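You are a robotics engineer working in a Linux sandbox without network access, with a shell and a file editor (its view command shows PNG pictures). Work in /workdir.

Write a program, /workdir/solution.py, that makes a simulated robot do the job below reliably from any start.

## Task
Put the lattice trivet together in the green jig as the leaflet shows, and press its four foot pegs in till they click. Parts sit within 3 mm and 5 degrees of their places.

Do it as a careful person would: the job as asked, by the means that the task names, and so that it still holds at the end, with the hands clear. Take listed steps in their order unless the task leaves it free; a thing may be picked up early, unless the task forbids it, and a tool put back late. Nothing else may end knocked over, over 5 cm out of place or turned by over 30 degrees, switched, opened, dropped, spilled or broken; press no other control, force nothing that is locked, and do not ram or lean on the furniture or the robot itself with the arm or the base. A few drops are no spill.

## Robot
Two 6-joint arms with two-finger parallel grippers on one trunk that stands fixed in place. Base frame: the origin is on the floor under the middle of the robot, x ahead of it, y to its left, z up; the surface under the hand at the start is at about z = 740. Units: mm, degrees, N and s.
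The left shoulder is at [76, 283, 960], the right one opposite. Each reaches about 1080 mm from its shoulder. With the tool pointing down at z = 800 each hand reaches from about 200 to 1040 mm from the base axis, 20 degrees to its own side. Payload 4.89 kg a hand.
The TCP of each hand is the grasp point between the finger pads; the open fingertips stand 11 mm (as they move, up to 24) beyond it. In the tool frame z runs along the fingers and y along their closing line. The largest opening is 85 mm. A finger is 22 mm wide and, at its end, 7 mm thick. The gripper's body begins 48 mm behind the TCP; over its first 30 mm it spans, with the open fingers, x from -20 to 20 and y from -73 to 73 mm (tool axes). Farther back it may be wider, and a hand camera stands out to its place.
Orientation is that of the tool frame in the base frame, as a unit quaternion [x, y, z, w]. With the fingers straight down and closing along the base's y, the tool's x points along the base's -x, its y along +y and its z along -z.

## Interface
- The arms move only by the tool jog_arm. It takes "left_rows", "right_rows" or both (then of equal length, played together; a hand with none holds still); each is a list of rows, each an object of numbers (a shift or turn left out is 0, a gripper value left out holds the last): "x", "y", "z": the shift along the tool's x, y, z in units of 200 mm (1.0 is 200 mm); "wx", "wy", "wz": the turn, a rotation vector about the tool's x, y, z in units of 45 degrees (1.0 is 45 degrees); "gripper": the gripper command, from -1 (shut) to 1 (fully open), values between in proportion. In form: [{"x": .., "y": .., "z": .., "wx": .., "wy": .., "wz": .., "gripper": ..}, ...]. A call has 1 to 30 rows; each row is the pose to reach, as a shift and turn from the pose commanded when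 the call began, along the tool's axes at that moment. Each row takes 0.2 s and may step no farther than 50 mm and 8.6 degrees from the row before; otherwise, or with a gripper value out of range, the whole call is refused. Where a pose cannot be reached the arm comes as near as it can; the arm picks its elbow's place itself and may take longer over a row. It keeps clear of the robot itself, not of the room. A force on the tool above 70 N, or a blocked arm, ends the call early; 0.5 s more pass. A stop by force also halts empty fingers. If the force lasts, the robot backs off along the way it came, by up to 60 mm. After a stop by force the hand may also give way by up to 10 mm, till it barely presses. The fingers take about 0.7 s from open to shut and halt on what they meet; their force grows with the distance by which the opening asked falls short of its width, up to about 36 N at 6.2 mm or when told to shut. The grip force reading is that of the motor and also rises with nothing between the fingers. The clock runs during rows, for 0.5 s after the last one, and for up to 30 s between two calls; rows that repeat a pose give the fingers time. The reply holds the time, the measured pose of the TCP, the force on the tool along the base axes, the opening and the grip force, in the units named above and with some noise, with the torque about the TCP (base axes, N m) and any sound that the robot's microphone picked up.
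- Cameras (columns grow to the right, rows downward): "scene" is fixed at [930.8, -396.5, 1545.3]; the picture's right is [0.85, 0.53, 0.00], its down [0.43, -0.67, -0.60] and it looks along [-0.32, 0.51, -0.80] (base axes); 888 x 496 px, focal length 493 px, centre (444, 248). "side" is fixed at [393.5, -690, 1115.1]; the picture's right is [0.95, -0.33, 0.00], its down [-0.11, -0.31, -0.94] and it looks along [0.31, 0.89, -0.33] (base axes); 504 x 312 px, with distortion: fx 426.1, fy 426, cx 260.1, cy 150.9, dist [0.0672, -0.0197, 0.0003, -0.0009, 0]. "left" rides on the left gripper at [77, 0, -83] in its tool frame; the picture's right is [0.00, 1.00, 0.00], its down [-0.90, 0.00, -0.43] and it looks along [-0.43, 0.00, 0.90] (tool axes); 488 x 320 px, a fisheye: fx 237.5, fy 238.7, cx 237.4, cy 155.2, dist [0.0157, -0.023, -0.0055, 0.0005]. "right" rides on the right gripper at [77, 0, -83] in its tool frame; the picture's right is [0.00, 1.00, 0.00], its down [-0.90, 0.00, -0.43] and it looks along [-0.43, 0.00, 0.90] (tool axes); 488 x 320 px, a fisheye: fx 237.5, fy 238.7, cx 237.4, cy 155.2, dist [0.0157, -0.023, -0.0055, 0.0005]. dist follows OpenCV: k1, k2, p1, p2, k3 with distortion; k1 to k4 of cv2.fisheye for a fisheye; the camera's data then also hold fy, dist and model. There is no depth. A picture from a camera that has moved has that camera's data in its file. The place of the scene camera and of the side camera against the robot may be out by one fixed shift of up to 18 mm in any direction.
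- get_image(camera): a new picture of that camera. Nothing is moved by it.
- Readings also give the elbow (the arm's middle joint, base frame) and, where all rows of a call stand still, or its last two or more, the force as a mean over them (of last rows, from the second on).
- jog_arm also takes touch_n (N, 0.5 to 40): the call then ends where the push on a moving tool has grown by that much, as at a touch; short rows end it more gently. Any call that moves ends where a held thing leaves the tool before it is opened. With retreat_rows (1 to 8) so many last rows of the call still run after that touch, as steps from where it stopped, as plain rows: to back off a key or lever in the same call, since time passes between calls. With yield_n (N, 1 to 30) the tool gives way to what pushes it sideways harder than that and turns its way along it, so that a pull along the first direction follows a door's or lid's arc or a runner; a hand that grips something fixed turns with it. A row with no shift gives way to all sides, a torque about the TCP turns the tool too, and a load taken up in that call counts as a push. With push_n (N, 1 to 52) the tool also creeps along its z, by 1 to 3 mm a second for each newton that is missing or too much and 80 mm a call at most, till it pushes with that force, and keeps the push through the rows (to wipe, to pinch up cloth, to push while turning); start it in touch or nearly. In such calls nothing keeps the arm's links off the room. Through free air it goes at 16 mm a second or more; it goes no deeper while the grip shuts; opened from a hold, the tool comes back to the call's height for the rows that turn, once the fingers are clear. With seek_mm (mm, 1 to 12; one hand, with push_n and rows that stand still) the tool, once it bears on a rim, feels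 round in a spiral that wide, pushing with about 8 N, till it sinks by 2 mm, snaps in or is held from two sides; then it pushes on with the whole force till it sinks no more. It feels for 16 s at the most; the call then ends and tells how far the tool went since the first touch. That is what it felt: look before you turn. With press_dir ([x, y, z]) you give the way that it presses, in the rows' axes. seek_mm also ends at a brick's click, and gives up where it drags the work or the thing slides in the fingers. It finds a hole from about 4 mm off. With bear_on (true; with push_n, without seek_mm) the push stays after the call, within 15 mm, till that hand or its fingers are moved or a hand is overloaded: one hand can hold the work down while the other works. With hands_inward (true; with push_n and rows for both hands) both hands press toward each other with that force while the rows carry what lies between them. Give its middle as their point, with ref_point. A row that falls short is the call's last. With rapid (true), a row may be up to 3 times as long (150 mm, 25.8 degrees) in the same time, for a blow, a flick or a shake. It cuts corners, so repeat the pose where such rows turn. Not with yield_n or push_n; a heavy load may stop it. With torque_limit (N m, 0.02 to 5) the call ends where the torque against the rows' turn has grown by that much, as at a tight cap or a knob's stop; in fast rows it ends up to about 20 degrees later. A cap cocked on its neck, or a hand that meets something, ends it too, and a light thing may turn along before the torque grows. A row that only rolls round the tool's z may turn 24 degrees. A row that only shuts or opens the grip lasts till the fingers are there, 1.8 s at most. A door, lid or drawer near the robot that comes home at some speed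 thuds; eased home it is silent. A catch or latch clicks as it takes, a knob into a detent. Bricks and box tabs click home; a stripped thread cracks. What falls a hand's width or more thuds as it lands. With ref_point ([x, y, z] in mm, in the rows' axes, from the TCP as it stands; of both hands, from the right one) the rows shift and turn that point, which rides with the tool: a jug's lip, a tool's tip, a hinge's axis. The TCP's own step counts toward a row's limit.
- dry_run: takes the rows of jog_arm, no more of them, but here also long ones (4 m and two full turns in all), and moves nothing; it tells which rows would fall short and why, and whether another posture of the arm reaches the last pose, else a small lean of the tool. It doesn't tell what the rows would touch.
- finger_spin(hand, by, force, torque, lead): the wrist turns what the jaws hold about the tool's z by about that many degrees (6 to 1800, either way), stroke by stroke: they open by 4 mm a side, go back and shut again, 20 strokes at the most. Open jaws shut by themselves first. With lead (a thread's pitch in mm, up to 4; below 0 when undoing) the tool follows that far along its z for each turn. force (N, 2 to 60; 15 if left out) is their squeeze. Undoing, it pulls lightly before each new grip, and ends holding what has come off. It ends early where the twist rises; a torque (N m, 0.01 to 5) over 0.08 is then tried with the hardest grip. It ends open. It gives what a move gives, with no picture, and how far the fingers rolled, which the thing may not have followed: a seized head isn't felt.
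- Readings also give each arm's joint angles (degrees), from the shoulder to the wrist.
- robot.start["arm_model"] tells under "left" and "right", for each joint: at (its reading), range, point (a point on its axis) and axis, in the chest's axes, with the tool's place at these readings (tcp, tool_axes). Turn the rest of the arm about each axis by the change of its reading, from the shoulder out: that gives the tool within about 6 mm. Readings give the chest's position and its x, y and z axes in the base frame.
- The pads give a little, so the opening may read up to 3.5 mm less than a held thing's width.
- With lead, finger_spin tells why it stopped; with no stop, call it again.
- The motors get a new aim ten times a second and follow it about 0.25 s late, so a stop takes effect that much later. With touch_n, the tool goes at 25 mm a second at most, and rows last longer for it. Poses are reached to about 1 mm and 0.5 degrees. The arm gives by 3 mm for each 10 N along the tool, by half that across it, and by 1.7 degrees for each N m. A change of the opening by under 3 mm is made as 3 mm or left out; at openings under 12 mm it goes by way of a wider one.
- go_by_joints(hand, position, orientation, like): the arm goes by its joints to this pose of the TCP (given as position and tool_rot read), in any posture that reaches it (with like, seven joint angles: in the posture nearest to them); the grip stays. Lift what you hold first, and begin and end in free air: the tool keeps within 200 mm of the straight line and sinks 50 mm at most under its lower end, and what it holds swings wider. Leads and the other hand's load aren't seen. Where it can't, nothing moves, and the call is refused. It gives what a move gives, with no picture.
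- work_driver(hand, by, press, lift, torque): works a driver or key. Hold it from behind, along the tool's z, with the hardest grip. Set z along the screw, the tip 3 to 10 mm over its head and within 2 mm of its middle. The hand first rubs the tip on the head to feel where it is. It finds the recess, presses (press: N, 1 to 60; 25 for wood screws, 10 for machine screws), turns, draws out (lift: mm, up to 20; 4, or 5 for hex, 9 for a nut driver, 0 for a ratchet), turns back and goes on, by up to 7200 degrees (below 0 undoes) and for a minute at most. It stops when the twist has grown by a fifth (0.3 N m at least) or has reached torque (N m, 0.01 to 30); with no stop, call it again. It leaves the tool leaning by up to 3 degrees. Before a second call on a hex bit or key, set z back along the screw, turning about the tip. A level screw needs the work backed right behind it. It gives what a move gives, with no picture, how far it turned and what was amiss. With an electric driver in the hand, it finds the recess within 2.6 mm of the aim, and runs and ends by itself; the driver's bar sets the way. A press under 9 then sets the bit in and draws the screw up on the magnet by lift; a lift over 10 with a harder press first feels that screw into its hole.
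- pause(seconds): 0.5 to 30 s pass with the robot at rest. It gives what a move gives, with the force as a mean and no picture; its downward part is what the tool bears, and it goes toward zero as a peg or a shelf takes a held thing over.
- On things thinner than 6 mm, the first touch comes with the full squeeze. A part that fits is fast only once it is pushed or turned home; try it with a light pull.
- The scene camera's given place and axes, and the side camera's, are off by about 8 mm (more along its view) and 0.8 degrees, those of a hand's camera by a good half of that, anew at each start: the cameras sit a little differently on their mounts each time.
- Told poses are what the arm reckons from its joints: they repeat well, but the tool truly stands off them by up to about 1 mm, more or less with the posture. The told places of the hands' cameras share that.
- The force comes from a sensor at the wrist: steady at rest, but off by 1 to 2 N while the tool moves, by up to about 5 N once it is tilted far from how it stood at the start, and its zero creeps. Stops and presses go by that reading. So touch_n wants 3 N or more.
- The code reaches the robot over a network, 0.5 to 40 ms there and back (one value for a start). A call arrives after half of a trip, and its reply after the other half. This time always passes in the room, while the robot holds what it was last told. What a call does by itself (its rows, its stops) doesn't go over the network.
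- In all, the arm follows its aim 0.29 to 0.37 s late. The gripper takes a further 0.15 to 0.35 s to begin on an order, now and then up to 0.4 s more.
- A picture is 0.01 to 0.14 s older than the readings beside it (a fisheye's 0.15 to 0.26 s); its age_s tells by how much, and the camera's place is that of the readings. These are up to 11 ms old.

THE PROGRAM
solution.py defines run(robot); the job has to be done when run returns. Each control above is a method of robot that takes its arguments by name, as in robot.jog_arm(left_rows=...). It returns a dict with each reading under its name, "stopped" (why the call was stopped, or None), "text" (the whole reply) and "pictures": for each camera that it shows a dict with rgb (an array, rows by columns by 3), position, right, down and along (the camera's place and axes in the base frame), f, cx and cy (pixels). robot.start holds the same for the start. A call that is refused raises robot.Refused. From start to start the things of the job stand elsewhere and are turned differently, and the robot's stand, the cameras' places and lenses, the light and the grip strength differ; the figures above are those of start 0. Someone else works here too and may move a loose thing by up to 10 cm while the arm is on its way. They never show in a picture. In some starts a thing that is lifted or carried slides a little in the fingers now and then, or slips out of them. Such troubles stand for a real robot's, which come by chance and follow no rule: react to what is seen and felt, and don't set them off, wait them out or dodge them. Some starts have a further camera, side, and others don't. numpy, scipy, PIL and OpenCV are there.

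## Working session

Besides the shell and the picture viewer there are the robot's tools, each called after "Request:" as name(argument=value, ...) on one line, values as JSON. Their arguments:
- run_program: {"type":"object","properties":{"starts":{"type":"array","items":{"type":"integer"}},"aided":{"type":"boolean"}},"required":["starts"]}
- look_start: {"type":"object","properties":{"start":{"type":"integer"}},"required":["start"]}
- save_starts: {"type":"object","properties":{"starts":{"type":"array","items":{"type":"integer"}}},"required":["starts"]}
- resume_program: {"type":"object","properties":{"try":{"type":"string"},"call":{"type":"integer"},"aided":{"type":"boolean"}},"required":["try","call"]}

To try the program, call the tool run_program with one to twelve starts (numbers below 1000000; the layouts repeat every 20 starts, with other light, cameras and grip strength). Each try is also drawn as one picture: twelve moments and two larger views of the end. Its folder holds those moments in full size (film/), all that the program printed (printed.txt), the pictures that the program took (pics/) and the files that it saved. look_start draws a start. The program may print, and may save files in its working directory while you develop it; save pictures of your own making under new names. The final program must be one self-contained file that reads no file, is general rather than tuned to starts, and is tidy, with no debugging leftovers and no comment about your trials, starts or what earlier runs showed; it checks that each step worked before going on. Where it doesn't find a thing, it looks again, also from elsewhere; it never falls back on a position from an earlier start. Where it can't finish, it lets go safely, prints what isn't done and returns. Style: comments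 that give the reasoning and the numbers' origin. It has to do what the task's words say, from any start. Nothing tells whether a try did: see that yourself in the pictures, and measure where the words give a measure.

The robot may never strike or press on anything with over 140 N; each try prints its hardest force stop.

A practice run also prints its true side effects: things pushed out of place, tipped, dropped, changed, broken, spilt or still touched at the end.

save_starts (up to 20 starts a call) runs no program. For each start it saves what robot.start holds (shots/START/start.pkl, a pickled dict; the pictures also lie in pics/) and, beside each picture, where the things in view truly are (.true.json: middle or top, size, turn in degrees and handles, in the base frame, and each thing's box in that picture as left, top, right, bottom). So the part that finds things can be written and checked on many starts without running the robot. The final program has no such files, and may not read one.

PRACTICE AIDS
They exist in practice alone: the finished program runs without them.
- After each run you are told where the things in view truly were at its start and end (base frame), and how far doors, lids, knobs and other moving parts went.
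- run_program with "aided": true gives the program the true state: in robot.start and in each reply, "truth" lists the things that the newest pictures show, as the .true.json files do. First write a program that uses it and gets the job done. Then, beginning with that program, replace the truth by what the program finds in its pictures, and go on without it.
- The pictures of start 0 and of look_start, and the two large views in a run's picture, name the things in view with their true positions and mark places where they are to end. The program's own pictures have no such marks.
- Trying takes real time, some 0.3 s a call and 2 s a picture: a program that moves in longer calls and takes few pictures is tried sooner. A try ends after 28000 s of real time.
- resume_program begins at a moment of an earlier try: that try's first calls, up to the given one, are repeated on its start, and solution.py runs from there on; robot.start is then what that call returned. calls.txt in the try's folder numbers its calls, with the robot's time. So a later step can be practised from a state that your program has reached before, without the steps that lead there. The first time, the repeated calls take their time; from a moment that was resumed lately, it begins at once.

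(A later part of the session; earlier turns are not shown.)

Request:
run_program(starts=[272,273,274,275,276,277,278,279,280,281,282,283])

```text
start 272: the program ran to its end; ended at 761 s after 350 calls; force stops 0; side effects: none; picture: runs/044_start272/film.png
truly, at the start (base frame, mm): drilled walnut slat middle [746.0, 365.0, 769.0], turned -88.0 degrees; drilled maple slat middle [802.0, -125.0, 769.0], turned -92.0 degrees; plain walnut slat middle [690.0, 365.0, 769.0], turned -89.0 degrees; plain maple slat middle [858.0, -125.0, 769.0], turned -91.0 degrees; plain walnut slat middle [858.0, 365.0, 769.0], turned -91.0 degrees; plain maple slat middle [746.0, -125.0, 769.0], turned -89.0 degrees; drilled walnut slat middle [802.0, 365.0, 769.0], turned -92.0 degrees; drilled maple slat middle [690.0, -125.0, 769.0], turned -88.0 degrees; foot peg middle [908.0, 195.0, 774.0], turned -90.0 degrees; foot peg middle [908.0, 145.0, 774.0], turned -90.0 degrees; foot peg middle [908.0, 95.0, 774.0], turned -90.0 degrees; foot peg middle [908.0, 45.0, 774.0], turned -90.0 degrees; trivet jig middle [753.0, 120.0, 766.0], turned -90.0 degrees; trivet kit board middle [795.0, 120.0, 757.0], turned -90.0 degrees
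truly, at the end (base frame, mm): drilled walnut slat middle [684.0, 120.0, 778.0], turned -90.0 degrees; drilled maple slat middle [753.0, 189.0, 777.0], turned 180.0 degrees; plain walnut slat middle [730.0, 121.0, 777.0], turned -90.0 degrees; plain maple slat middle [753.0, 97.0, 777.0], turned 180.0 degrees; plain walnut slat middle [776.0, 121.0, 777.0], turned -90.0 degrees; plain maple slat middle [753.0, 143.0, 777.0], turned 180.0 degrees; drilled walnut slat middle [822.0, 120.0, 778.0], turned -90.0 degrees; drilled maple slat middle [753.0, 51.0, 777.0], turned 0.0 degrees; foot peg middle [822.0, 189.0, 785.0], turned -90.0 degrees; foot peg middle [684.0, 189.0, 785.0], turned -93.0 degrees; foot peg middle [684.0, 51.0, 785.0], turned -91.0 degrees; foot peg middle [822.0, 51.0, 785.0], turned -90.0 degrees; oak drawer pull middle [505.0, -590.0, 754.0], turned 87.0 degrees; walnut candle block middle [585.0, -600.0, 754.0], turned 98.0 degrees; beech door wedge middle [670.0, -590.0, 754.0], turned 94.0 degrees
the drilled walnut slat slipped out of the fingers; trying again
The trivet is together and its four pegs are home.

start 273: the program ran to its end; ended at 830 s after 360 calls; force stops 0; side effects: none; picture: runs/044_start273/film.png
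truly, at the start (base frame, mm): drilled walnut slat middle [746.0, 365.0, 769.0], turned -88.0 degrees; drilled maple slat middle [802.0, -125.0, 769.0], turned -92.0 degrees; plain walnut slat middle [690.0, 365.0, 769.0], turned -89.0 degrees; plain maple slat middle [858.0, -125.0, 769.0], turned -91.0 degrees; plain walnut slat middle [858.0, 365.0, 769.0], turned -91.0 degrees; plain maple slat middle [746.0, -125.0, 769.0], turned -89.0 degrees; drilled walnut slat middle [802.0, 365.0, 769.0], turned -92.0 degrees; drilled maple slat middle [690.0, -125.0, 769.0], turned -88.0 degrees; foot peg middle [908.0, 195.0, 774.0], turned -90.0 degrees; foot peg middle [908.0, 145.0, 774.0], turned -90.0 degrees; foot peg middle [908.0, 95.0, 774.0], turned -90.0 degrees; foot peg middle [908.0, 45.0, 774.0], turned -90.0 degrees; trivet jig middle [753.0, 120.0, 766.0], turned -90.0 degrees
truly, at the end (base frame, mm): drilled walnut slat middle [685.0, 120.0, 778.0], turned -90.0 degrees; drilled maple slat middle [754.0, 189.0, 777.0], turned 180.0 degrees; plain walnut slat middle [731.0, 120.0, 777.0], turned -90.0 degrees; plain maple slat middle [755.0, 97.0, 777.0], turned 180.0 degrees; plain walnut slat middle [777.0, 120.0, 777.0], turned -90.0 degrees; plain maple slat middle [754.0, 143.0, 777.0], turned 180.0 degrees; drilled walnut slat middle [823.0, 120.0, 778.0], turned -90.0 degrees; drilled maple slat middle [754.0, 51.0, 777.0], turned 0.0 degrees; foot peg middle [823.0, 189.0, 785.0], turned -91.0 degrees; foot peg middle [685.0, 189.0, 785.0], turned -90.0 degrees; foot peg middle [685.0, 51.0, 785.0], turned -90.0 degrees; foot peg middle [823.0, 51.0, 785.0], turned -91.0 degrees; oak drawer pull middle [505.0, -590.0, 754.0], turned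 87.0 degrees; walnut candle block middle [585.0, -600.0, 754.0], turned 98.0 degrees; beech door wedge middle [670.0, -590.0, 754.0], turned 94.0 degrees
the drilled walnut slat is not where it was; trying again
the drilled walnut slat slipped out of the fingers; trying again
The trivet is together and its four pegs are home.

start 274: the program ran to its end; ended at 653 s after 322 calls; force stops 0; side effects: none; picture: runs/044_start274/film.png
truly, at the start (base frame, mm): drilled walnut slat middle [646.0, 215.0, 769.0], turned -88.0 degrees; drilled maple slat middle [702.0, -275.0, 769.0], turned -92.0 degrees; plain walnut slat middle [590.0, 215.0, 769.0], turned -89.0 degrees; plain maple slat middle [758.0, -275.0, 769.0], turned -91.0 degrees; plain walnut slat middle [758.0, 215.0, 769.0], turned -91.0 degrees; plain maple slat middle [646.0, -275.0, 769.0], turned -89.0 degrees; drilled walnut slat middle [702.0, 215.0, 769.0], turned -92.0 degrees; drilled maple slat middle [590.0, -275.0, 769.0], turned -88.0 degrees; foot peg middle [808.0, 45.0, 774.0], turned -90.0 degrees; foot peg middle [808.0, -5.0, 774.0], turned -90.0 degrees; foot peg middle [808.0, -55.0, 774.0], turned -90.0 degrees; foot peg middle [808.0, -105.0, 774.0], turned -90.0 degrees; trivet jig middle [653.0, -30.0, 766.0], turned -90.0 degrees; trivet kit board middle [695.0, -30.0, 757.0], turned -90.0 degrees
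truly, at the end (base frame, mm): drilled walnut slat middle [585.0, -29.0, 778.0], turned -90.0 degrees; drilled maple slat middle [654.0, 40.0, 777.0], turned 180.0 degrees; plain walnut slat middle [631.0, -29.0, 777.0], turned -90.0 degrees; plain maple slat middle [654.0, -52.0, 777.0], turned -180.0 degrees; plain walnut slat middle [677.0, -29.0, 777.0], turned -90.0 degrees; plain maple slat middle [654.0, -6.0, 777.0], turned 0.0 degrees; drilled walnut slat middle [723.0, -29.0, 778.0], turned -90.0 degrees; drilled maple slat middle [654.0, -98.0, 777.0], turned 0.0 degrees; foot peg middle [723.0, 40.0, 785.0], turned -91.0 degrees; foot peg middle [585.0, -98.0, 785.0], turned -90.0 degrees; foot peg middle [586.0, 40.0, 785.0], turned -90.0 degrees; foot peg middle [723.0, -98.0, 785.0], turned -90.0 degrees; oak drawer pull middle [405.0, -740.0, 754.0], turned 87.0 degrees; walnut candle block middle [485.0, -750.0, 754.0], turned 98.0 degrees; beech door wedge middle [570.0, -740.0, 754.0], turned 94.0 degrees
The trivet is together and its four pegs are home.

start 275: the program ran to its end; ended at 641 s after 321 calls; force stops 0; side effects: none; picture: runs/044_start275/film.png
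truly, at the start (base frame, mm): drilled walnut slat middle [596.0, 265.0, 769.0], turned -88.0 degrees; drilled maple slat middle [652.0, -225.0, 769.0], turned -92.0 degrees; plain walnut slat middle [540.0, 265.0, 769.0], turned -89.0 degrees; plain maple slat middle [708.0, -225.0, 769.0], turned -91.0 degrees; plain walnut slat middle [708.0, 265.0, 769.0], turned -91.0 degrees; plain maple slat middle [596.0, -225.0, 769.0], turned -89.0 degrees; drilled walnut slat middle [652.0, 265.0, 769.0], turned -92.0 degrees; drilled maple slat middle [540.0, -225.0, 769.0], turned -88.0 degrees; foot peg middle [758.0, 95.0, 774.0], turned -90.0 degrees; foot peg middle [758.0, 45.0, 774.0], turned -90.0 degrees; foot peg middle [758.0, -5.0, 774.0], turned -90.0 degrees; foot peg middle [758.0, -55.0, 774.0], turned -90.0 degrees; trivet jig middle [603.0, 20.0, 766.0], turned -90.0 degrees; trivet kit board middle [645.0, 20.0, 757.0], turned -90.0 degrees; trivet leaflet middle [935.0, 35.0, 873.0], turned -88.0 degrees
truly, at the end (base frame, mm): drilled walnut slat middle [535.0, 20.0, 778.0], turned -90.0 degrees; drilled maple slat middle [604.0, 89.0, 777.0], turned -180.0 degrees; plain walnut slat middle [581.0, 20.0, 777.0], turned -90.0 degrees; plain maple slat middle [604.0, -3.0, 777.0], turned 180.0 degrees; plain walnut slat middle [627.0, 20.0, 777.0], turned -90.0 degrees; plain maple slat middle [604.0, 43.0, 777.0], turned 0.0 degrees; drilled walnut slat middle [673.0, 20.0, 778.0], turned -90.0 degrees; drilled maple slat middle [604.0, -49.0, 777.0], turned 0.0 degrees; foot peg middle [673.0, 89.0, 785.0], turned -89.0 degrees; foot peg middle [535.0, 89.0, 785.0], turned -90.0 degrees; foot peg middle [535.0, -49.0, 785.0], turned -91.0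 degrees; foot peg middle [673.0, -49.0, 785.0], turned -91.0 degrees; walnut candle block middle [435.0, -700.0, 754.0], turned 98.0 degrees; oak drawer pull middle [355.0, -690.0, 754.0], turned 87.0 degrees; beech door wedge middle [520.0, -690.0, 754.0], turned 94.0 degrees
The trivet is together and its four pegs are home.

start 276: the program ran to its end; ended at 677 s after 322 calls; force stops 0; side effects: none; picture: runs/044_start276/film.png
truly, at the start (base frame, mm): drilled walnut slat middle [646.0, 265.0, 769.0], turned -88.0 degrees; drilled maple slat middle [702.0, -225.0, 769.0], turned -92.0 degrees; plain walnut slat middle [590.0, 265.0, 769.0], turned -89.0 degrees; plain maple slat middle [758.0, -225.0, 769.0], turned -91.0 degrees; plain walnut slat middle [758.0, 265.0, 769.0], turned -91.0 degrees; plain maple slat middle [646.0, -225.0, 769.0], turned -89.0 degrees; drilled walnut slat middle [702.0, 265.0, 769.0], turned -92.0 degrees; drilled maple slat middle [590.0, -225.0, 769.0], turned -88.0 degrees; foot peg middle [808.0, 95.0, 774.0], turned -90.0 degrees; foot peg middle [808.0, 45.0, 774.0], turned -90.0 degrees; foot peg middle [808.0, -5.0, 774.0], turned -90.0 degrees; foot peg middle [808.0, -55.0, 774.0], turned -90.0 degrees; trivet jig middle [653.0, 20.0, 766.0], turned -90.0 degrees; trivet kit board middle [695.0, 20.0, 757.0], turned -90.0 degrees
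truly, at the end (base frame, mm): drilled walnut slat middle [585.0, 20.0, 778.0], turned -90.0 degrees; drilled maple slat middle [654.0, 89.0, 777.0], turned 180.0 degrees; plain walnut slat middle [631.0, 20.0, 777.0], turned -90.0 degrees; plain maple slat middle [654.0, -3.0, 777.0], turned 180.0 degrees; plain walnut slat middle [677.0, 20.0, 777.0], turned -90.0 degrees; plain maple slat middle [654.0, 43.0, 777.0], turned 0.0 degrees; drilled walnut slat middle [723.0, 20.0, 778.0], turned -90.0 degrees; drilled maple slat middle [654.0, -49.0, 777.0], turned 0.0 degrees; foot peg middle [723.0, 89.0, 785.0], turned -90.0 degrees; foot peg middle [585.0, 89.0, 785.0], turned -90.0 degrees; foot peg middle [585.0, -49.0, 785.0], turned -90.0 degrees; foot peg middle [723.0, -49.0, 785.0], turned -90.0 degrees; oak drawer pull middle [405.0, -690.0, 754.0], turned 87.0 degrees; walnut candle block middle [485.0, -700.0, 754.0], turned 98.0 degrees; beech door wedge middle [570.0, -690.0, 754.0], turned 94.0 degrees
The trivet is together and its four pegs are home.

start 277: the program ran to its end; ended at 659 s after 322 calls; force stops 0; side effects: none; picture: runs/044_start277/film.png
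truly, at the start (base frame, mm): drilled walnut slat middle [646.0, 315.0, 769.0], turned -88.0 degrees; drilled maple slat middle [702.0, -175.0, 769.0], turned -92.0 degrees; plain walnut slat middle [590.0, 315.0, 769.0], turned -89.0 degrees; plain maple slat middle [758.0, -175.0, 769.0], turned -91.0 degrees; plain walnut slat middle [758.0, 315.0, 769.0], turned -91.0 degrees; plain maple slat middle [646.0, -175.0, 769.0], turned -89.0 degrees; drilled walnut slat middle [702.0, 315.0, 769.0], turned -92.0 degrees; drilled maple slat middle [590.0, -175.0, 769.0], turned -88.0 degrees; foot peg middle [808.0, 145.0, 774.0], turned -90.0 degrees; foot peg middle [808.0, 95.0, 774.0], turned -90.0 degrees; foot peg middle [808.0, 45.0, 774.0], turned -90.0 degrees; foot peg middle [808.0, -5.0, 774.0], turned -90.0 degrees; trivet jig middle [653.0, 70.0, 766.0], turned -90.0 degrees; trivet kit board middle [695.0, 70.0, 757.0], turned -90.0 degrees
truly, at the end (base frame, mm): drilled walnut slat middle [585.0, 70.0, 778.0], turned -90.0 degrees; drilled maple slat middle [654.0, 139.0, 777.0], turned -180.0 degrees; plain walnut slat middle [631.0, 70.0, 777.0], turned -90.0 degrees; plain maple slat middle [654.0, 47.0, 777.0], turned -180.0 degrees; plain walnut slat middle [677.0, 70.0, 777.0], turned -90.0 degrees; plain maple slat middle [654.0, 93.0, 777.0], turned 0.0 degrees; drilled walnut slat middle [723.0, 70.0, 778.0], turned -90.0 degrees; drilled maple slat middle [654.0, 1.0, 777.0], turned 0.0 degrees; foot peg middle [723.0, 139.0, 785.0], turned -90.0 degrees; foot peg middle [586.0, 139.0, 785.0], turned -90.0 degrees; foot peg middle [585.0, 1.0, 785.0], turned -90.0 degrees; foot peg middle [723.0, 1.0, 785.0], turned -90.0 degrees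; oak drawer pull middle [405.0, -640.0, 754.0], turned 87.0 degrees; walnut candle block middle [485.0, -650.0, 754.0], turned 98.0 degrees; beech door wedge middle [570.0, -640.0, 754.0], turned 94.0 degrees; trivet jig middle [654.0, 70.0, 766.0], turned -90.0 degrees
The trivet is together and its four pegs are home.

start 278: the program ran to its end; ended at 718 s after 339 calls; force stops 0; side effects: none; picture: runs/044_start278/film.png
truly, at the start (base frame, mm): drilled walnut slat middle [596.0, 215.0, 769.0], turned -88.0 degrees; drilled maple slat middle [652.0, -275.0, 769.0], turned -92.0 degrees; plain walnut slat middle [540.0, 215.0, 769.0], turned -89.0 degrees; plain maple slat middle [708.0, -275.0, 769.0], turned -91.0 degrees; plain walnut slat middle [708.0, 215.0, 769.0], turned -91.0 degrees; plain maple slat middle [596.0, -275.0, 769.0], turned -89.0 degrees; drilled walnut slat middle [652.0, 215.0, 769.0], turned -92.0 degrees; drilled maple slat middle [540.0, -275.0, 769.0], turned -88.0 degrees; foot peg middle [758.0, 45.0, 774.0], turned -90.0 degrees; foot peg middle [758.0, -5.0, 774.0], turned -90.0 degrees; foot peg middle [758.0, -55.0, 774.0], turned -90.0 degrees; foot peg middle [758.0, -105.0, 774.0], turned -90.0 degrees; trivet jig middle [603.0, -30.0, 766.0], turned -90.0 degrees; trivet kit board middle [645.0, -30.0, 757.0], turned -90.0 degrees; trivet leaflet middle [932.0, -50.0, 873.0], turned -89.0 degrees
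truly, at the end (base frame, mm): drilled walnut slat middle [535.0, -30.0, 778.0], turned -90.0 degrees; drilled maple slat middle [604.0, 39.0, 777.0], turned -180.0 degrees; plain walnut slat middle [581.0, -30.0, 777.0], turned -90.0 degrees; plain maple slat middle [604.0, -53.0, 777.0], turned -180.0 degrees; plain walnut slat middle [627.0, -30.0, 777.0], turned -90.0 degrees; plain maple slat middle [604.0, -7.0, 777.0], turned 0.0 degrees; drilled walnut slat middle [673.0, -30.0, 778.0], turned -90.0 degrees; drilled maple slat middle [604.0, -99.0, 777.0], turned -180.0 degrees; foot peg middle [673.0, 39.0, 785.0], turned -91.0 degrees; foot peg middle [535.0, 39.0, 785.0], turned -90.0 degrees; foot peg middle [535.0, -99.0, 785.0], turned -90.0 degrees; foot peg middle [673.0, -99.0, 785.0], turned -90.0 degrees; oak drawer pull middle [355.0, -740.0, 754.0], turned 87.0 degrees; walnut candle block middle [435.0, -750.0, 754.0], turned 98.0 degrees; beech door wedge middle [520.0, -740.0, 754.0], turned 94.0 degrees
the drilled maple slat slipped out of the fingers; trying again
The trivet is together and its four pegs are home.

start 279: the program ran to its end; ended at 704 s after 334 calls; force stops 0; side effects: none; picture: runs/044_start279/film.png
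truly, at the start (base frame, mm): drilled walnut slat middle [646.0, 265.0, 769.0], turned -88.0 degrees; drilled maple slat middle [702.0, -225.0, 769.0], turned -92.0 degrees; plain walnut slat middle [590.0, 265.0, 769.0], turned -89.0 degrees; plain maple slat middle [758.0, -225.0, 769.0], turned -91.0 degrees; plain walnut slat middle [758.0, 265.0, 769.0], turned -91.0 degrees; plain maple slat middle [646.0, -225.0, 769.0], turned -89.0 degrees; drilled walnut slat middle [702.0, 265.0, 769.0], turned -92.0 degrees; drilled maple slat middle [590.0, -225.0, 769.0], turned -88.0 degrees; foot peg middle [808.0, 95.0, 774.0], turned -90.0 degrees; foot peg middle [808.0, 45.0, 774.0], turned -90.0 degrees; foot peg middle [808.0, -5.0, 774.0], turned -90.0 degrees; foot peg middle [808.0, -55.0, 774.0], turned -90.0 degrees; trivet jig middle [653.0, 20.0, 766.0], turned -90.0 degrees; trivet kit board middle [695.0, 20.0, 757.0], turned -90.0 degrees
truly, at the end (base frame, mm): drilled walnut slat middle [585.0, 19.0, 778.0], turned -90.0 degrees; drilled maple slat middle [654.0, 89.0, 777.0], turned -180.0 degrees; plain walnut slat middle [631.0, 20.0, 777.0], turned -90.0 degrees; plain maple slat middle [654.0, -3.0, 777.0], turned -180.0 degrees; plain walnut slat middle [677.0, 20.0, 777.0], turned -90.0 degrees; plain maple slat middle [654.0, 43.0, 777.0], turned 0.0 degrees; drilled walnut slat middle [723.0, 19.0, 778.0], turned -90.0 degrees; drilled maple slat middle [654.0, -49.0, 777.0], turned 0.0 degrees; foot peg middle [723.0, 88.0, 785.0], turned -90.0 degrees; foot peg middle [585.0, -50.0, 785.0], turned -90.0 degrees; foot peg middle [585.0, 88.0, 785.0], turned -89.0 degrees; foot peg middle [723.0, -50.0, 785.0], turned -89.0 degrees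; oak drawer pull middle [405.0, -690.0, 754.0], turned 87.0 degrees; walnut candle block middle [485.0, -700.0, 754.0], turned 98.0 degrees; beech door wedge middle [570.0, -690.0, 754.0], turned 94.0 degrees
The trivet is together and its four pegs are home.

start 280: the program ran to its end; ended at 744 s after 339 calls; force stops 0; side effects: none; picture: runs/044_start280/film.png
truly, at the start (base frame, mm): drilled walnut slat middle [646.0, 315.0, 769.0], turned -88.0 degrees; drilled maple slat middle [702.0, -175.0, 769.0], turned -92.0 degrees; plain walnut slat middle [590.0, 315.0, 769.0], turned -89.0 degrees; plain maple slat middle [758.0, -175.0, 769.0], turned -91.0 degrees; plain walnut slat middle [758.0, 315.0, 769.0], turned -91.0 degrees; plain maple slat middle [646.0, -175.0, 769.0], turned -89.0 degrees; drilled walnut slat middle [702.0, 315.0, 769.0], turned -92.0 degrees; drilled maple slat middle [590.0, -175.0, 769.0], turned -88.0 degrees; foot peg middle [808.0, 145.0, 774.0], turned -90.0 degrees; foot peg middle [808.0, 95.0, 774.0], turned -90.0 degrees; foot peg middle [808.0, 45.0, 774.0], turned -90.0 degrees; foot peg middle [808.0, -5.0, 774.0], turned -90.0 degrees; trivet jig middle [653.0, 70.0, 766.0], turned -90.0 degrees; trivet kit board middle [695.0, 70.0, 757.0], turned -90.0 degrees
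truly, at the end (base frame, mm): drilled walnut slat middle [585.0, 70.0, 778.0], turned -90.0 degrees; drilled maple slat middle [654.0, 139.0, 777.0], turned -180.0 degrees; plain walnut slat middle [631.0, 70.0, 777.0], turned -90.0 degrees; plain maple slat middle [654.0, 47.0, 777.0], turned -180.0 degrees; plain walnut slat middle [677.0, 70.0, 777.0], turned -90.0 degrees; plain maple slat middle [654.0, 93.0, 777.0], turned -180.0 degrees; drilled walnut slat middle [723.0, 70.0, 778.0], turned -90.0 degrees; drilled maple slat middle [654.0, 1.0, 777.0], turned 0.0 degrees; foot peg middle [723.0, 139.0, 785.0], turned -90.0 degrees; foot peg middle [585.0, 139.0, 785.0], turned -91.0 degrees; foot peg middle [585.0, 1.0, 785.0], turned -90.0 degrees; foot peg middle [723.0, 1.0, 785.0], turned -89.0 degrees; oak drawer pull middle [405.0, -640.0, 754.0], turned 87.0 degrees; walnut candle block middle [485.0, -650.0, 754.0], turned 98.0 degrees; beech door wedge middle [570.0, -640.0, 754.0], turned 94.0 degrees; trivet jig middle [654.0, 70.0, 766.0], turned -90.0 degrees
the plain walnut slat slipped out of the fingers; trying again
The trivet is together and its four pegs are home.

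start 281: the program ran to its end; ended at 648 s after 321 calls; force stops 0; side effects: none; picture: runs/044_start281/film.png
truly, at the start (base frame, mm): drilled walnut slat middle [646.0, 265.0, 769.0], turned -88.0 degrees; drilled maple slat middle [702.0, -225.0, 769.0], turned -92.0 degrees; plain walnut slat middle [590.0, 265.0, 769.0], turned -89.0 degrees; plain maple slat middle [758.0, -225.0, 769.0], turned -91.0 degrees; plain walnut slat middle [758.0, 265.0, 769.0], turned -91.0 degrees; plain maple slat middle [646.0, -225.0, 769.0], turned -89.0 degrees; drilled walnut slat middle [702.0, 265.0, 769.0], turned -92.0 degrees; drilled maple slat middle [590.0, -225.0, 769.0], turned -88.0 degrees; foot peg middle [808.0, 95.0, 774.0], turned -90.0 degrees; foot peg middle [808.0, 45.0, 774.0], turned -90.0 degrees; foot peg middle [808.0, -5.0, 774.0], turned -90.0 degrees; foot peg middle [808.0, -55.0, 774.0], turned -90.0 degrees; trivet jig middle [653.0, 20.0, 766.0], turned -90.0 degrees; trivet kit board middle [695.0, 20.0, 757.0], turned -90.0 degrees; trivet leaflet middle [978.0, 12.0, 873.0], turned -92.0 degrees
truly, at the end (base frame, mm): drilled walnut slat middle [585.0, 20.0, 778.0], turned -90.0 degrees; drilled maple slat middle [654.0, 89.0, 777.0], turned 180.0 degrees; plain walnut slat middle [631.0, 20.0, 777.0], turned -90.0 degrees; plain maple slat middle [654.0, -3.0, 777.0], turned -180.0 degrees; plain walnut slat middle [677.0, 20.0, 777.0], turned -90.0 degrees; plain maple slat middle [654.0, 43.0, 777.0], turned 0.0 degrees; drilled walnut slat middle [723.0, 20.0, 778.0], turned -90.0 degrees; drilled maple slat middle [654.0, -49.0, 777.0], turned 0.0 degrees; foot peg middle [723.0, 89.0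, 785.0], turned -90.0 degrees; foot peg middle [585.0, 89.0, 785.0], turned -90.0 degrees; foot peg middle [585.0, -49.0, 785.0], turned -89.0 degrees; foot peg middle [723.0, -49.0, 785.0], turned -89.0 degrees; oak drawer pull middle [405.0, -690.0, 754.0], turned 87.0 degrees; walnut candle block middle [485.0, -700.0, 754.0], turned 98.0 degrees; beech door wedge middle [570.0, -690.0, 754.0], turned 94.0 degrees
The trivet is together and its four pegs are home.

start 282: the program ran to its end; ended at 989 s after 402 calls; force stops 0; side effects: none; picture: runs/044_start282/film.png
truly, at the start (base frame, mm): drilled walnut slat middle [646.0, 315.0, 769.0], turned -88.0 degrees; drilled maple slat middle [702.0, -175.0, 769.0], turned -92.0 degrees; plain walnut slat middle [590.0, 315.0, 769.0], turned -89.0 degrees; plain maple slat middle [758.0, -175.0, 769.0], turned -91.0 degrees; plain walnut slat middle [758.0, 315.0, 769.0], turned -91.0 degrees; plain maple slat middle [646.0, -175.0, 769.0], turned -89.0 degrees; drilled walnut slat middle [702.0, 315.0, 769.0], turned -92.0 degrees; drilled maple slat middle [590.0, -175.0, 769.0], turned -88.0 degrees; foot peg middle [808.0, 145.0, 774.0], turned -90.0 degrees; foot peg middle [808.0, 95.0, 774.0], turned -90.0 degrees; foot peg middle [808.0, 45.0, 774.0], turned -90.0 degrees; foot peg middle [808.0, -5.0, 774.0], turned -90.0 degrees; trivet jig middle [653.0, 70.0, 766.0], turned -90.0 degrees; trivet kit board middle [695.0, 70.0, 757.0], turned -90.0 degrees
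truly, at the end (base frame, mm): drilled walnut slat middle [585.0, 70.0, 778.0], turned -90.0 degrees; drilled maple slat middle [654.0, 139.0, 777.0], turned -180.0 degrees; plain walnut slat middle [631.0, 70.0, 777.0], turned -90.0 degrees; plain maple slat middle [654.0, 47.0, 777.0], turned -180.0 degrees; plain walnut slat middle [677.0, 70.0, 777.0], turned -90.0 degrees; plain maple slat middle [654.0, 93.0, 777.0], turned -180.0 degrees; drilled walnut slat middle [723.0, 70.0, 778.0], turned -90.0 degrees; drilled maple slat middle [654.0, 1.0, 777.0], turned 0.0 degrees; foot peg middle [723.0, 139.0, 785.0], turned -90.0 degrees; foot peg middle [585.0, 1.0, 785.0], turned -90.0 degrees; foot peg middle [585.0, 139.0, 785.0], turned -90.0 degrees; foot peg middle [723.0, 1.0, 785.0], turned -90.0 degrees; oak drawer pull middle [405.0, -640.0, 754.0], turned 87.0 degrees; walnut candle block middle [485.0, -650.0, 754.0], turned 98.0 degrees; beech door wedge middle [570.0, -640.0, 754.0], turned 94.0 degrees; trivet jig middle [654.0, 70.0, 766.0], turned -90.0 degrees
the plain walnut slat slipped out of the fingers; trying again
the plain walnut slat is not where it was; trying again
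the drilled maple slat slipped out of the fingers; trying again
the drilled maple slat slipped out of the fingers; trying again
The trivet is together and its four pegs are home.

start 283: the program ran to its end; ended at 671 s after 322 calls; force stops 0; side effects: none; picture: runs/044_start283/film.png
truly, at the start (base frame, mm): drilled walnut slat middle [696.0, 265.0, 769.0], turned -88.0 degrees; drilled maple slat middle [752.0, -225.0, 769.0], turned -92.0 degrees; plain walnut slat middle [640.0, 265.0, 769.0], turned -89.0 degrees; plain maple slat middle [808.0, -225.0, 769.0], turned -91.0 degrees; plain walnut slat middle [808.0, 265.0, 769.0], turned -91.0 degrees; plain maple slat middle [696.0, -225.0, 769.0], turned -89.0 degrees; drilled walnut slat middle [752.0, 265.0, 769.0], turned -92.0 degrees; drilled maple slat middle [640.0, -225.0, 769.0], turned -88.0 degrees; foot peg middle [858.0, 95.0, 774.0], turned -90.0 degrees; foot peg middle [858.0, 45.0, 774.0], turned -90.0 degrees; foot peg middle [858.0, -5.0, 774.0], turned -90.0 degrees; foot peg middle [858.0, -55.0, 774.0], turned -90.0 degrees; trivet jig middle [703.0, 20.0, 766.0], turned -90.0 degrees; trivet kit board middle [745.0, 20.0, 757.0], turned -90.0 degrees
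truly, at the end (base frame, mm): drilled walnut slat middle [635.0, 21.0, 778.0], turned -90.0 degrees; drilled maple slat middle [704.0, 90.0, 777.0], turned 180.0 degrees; plain walnut slat middle [681.0, 21.0, 777.0], turned -90.0 degrees; plain maple slat middle [704.0, -2.0, 777.0], turned -180.0 degrees; plain walnut slat middle [727.0, 21.0, 777.0], turned -90.0 degrees; plain maple slat middle [704.0, 44.0, 777.0], turned 0.0 degrees; drilled walnut slat middle [773.0, 21.0, 778.0], turned -90.0 degrees; drilled maple slat middle [704.0, -48.0, 777.0], turned 0.0 degrees; foot peg middle [773.0, 90.0, 785.0], turned -90.0 degrees; foot peg middle [635.0, 90.0, 785.0], turned -90.0 degrees; foot peg middle [635.0, -48.0, 785.0], turned -90.0 degrees; foot peg middle [773.0, -48.0, 785.0], turned -90.0 degrees; oak drawer pull middle [455.0, -690.0, 754.0], turned 87.0 degrees; walnut candle block middle [535.0, -700.0, 754.0], turned 98.0 degrees; beech door wedge middle [620.0, -690.0, 754.0], turned 94.0 degrees
The trivet is together and its four pegs are home.
```

View /workdir/runs/044_start282/film.png

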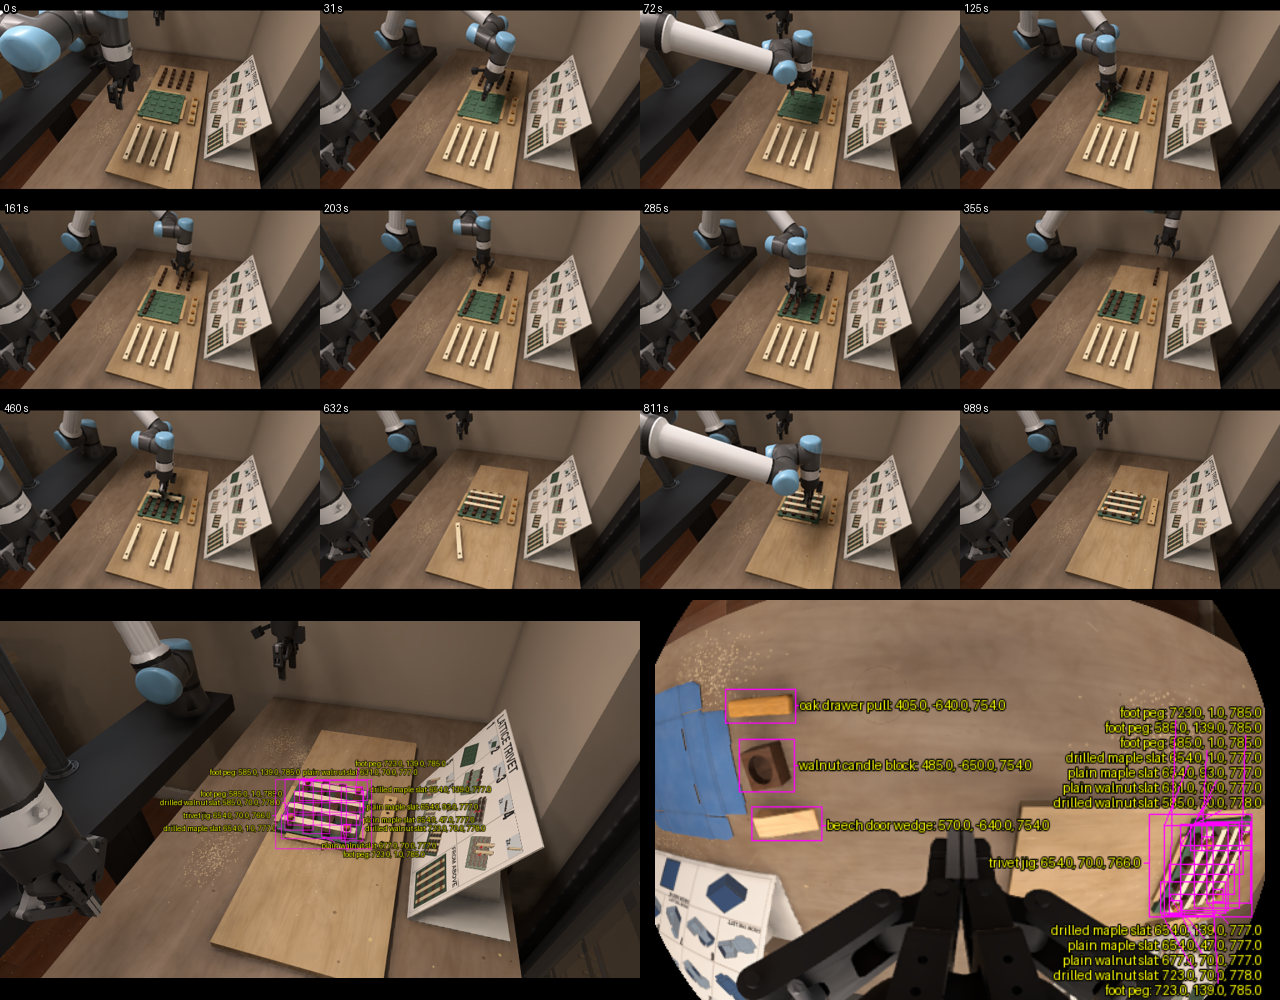

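```bash
cd /workdir; md5sum solution.py runs/044_start283/solution.py; grep -c slipped runs/044_start*/printed.txt; cat runs/044_start*/printed.txt | sort | uniq -c
```

```text
b60a22e808dc4c04ff0c0aca1c1a6478  solution.py
b60a22e808dc4c04ff0c0aca1c1a6478  runs/044_start283/solution.py
runs/044_start272/printed.txt:1
runs/044_start273/printed.txt:1
runs/044_start274/printed.txt:0
runs/044_start275/printed.txt:0
runs/044_start276/printed.txt:0
runs/044_start277/printed.txt:0
runs/044_start278/printed.txt:1
runs/044_start279/printed.txt:0
runs/044_start280/printed.txt:1
runs/044_start281/printed.txt:0
runs/044_start282/printed.txt:3
runs/044_start283/printed.txt:0
     12 The trivet is together and its four pegs are home.
      3 the drilled maple slat slipped out of the fingers; trying again
      1 the drilled walnut slat is not where it was; trying again
      2 the drilled walnut slat slipped out of the fingers; trying again
      1 the plain walnut slat is not where it was; trying again
      2 the plain walnut slat slipped out of the fingers; trying again
```

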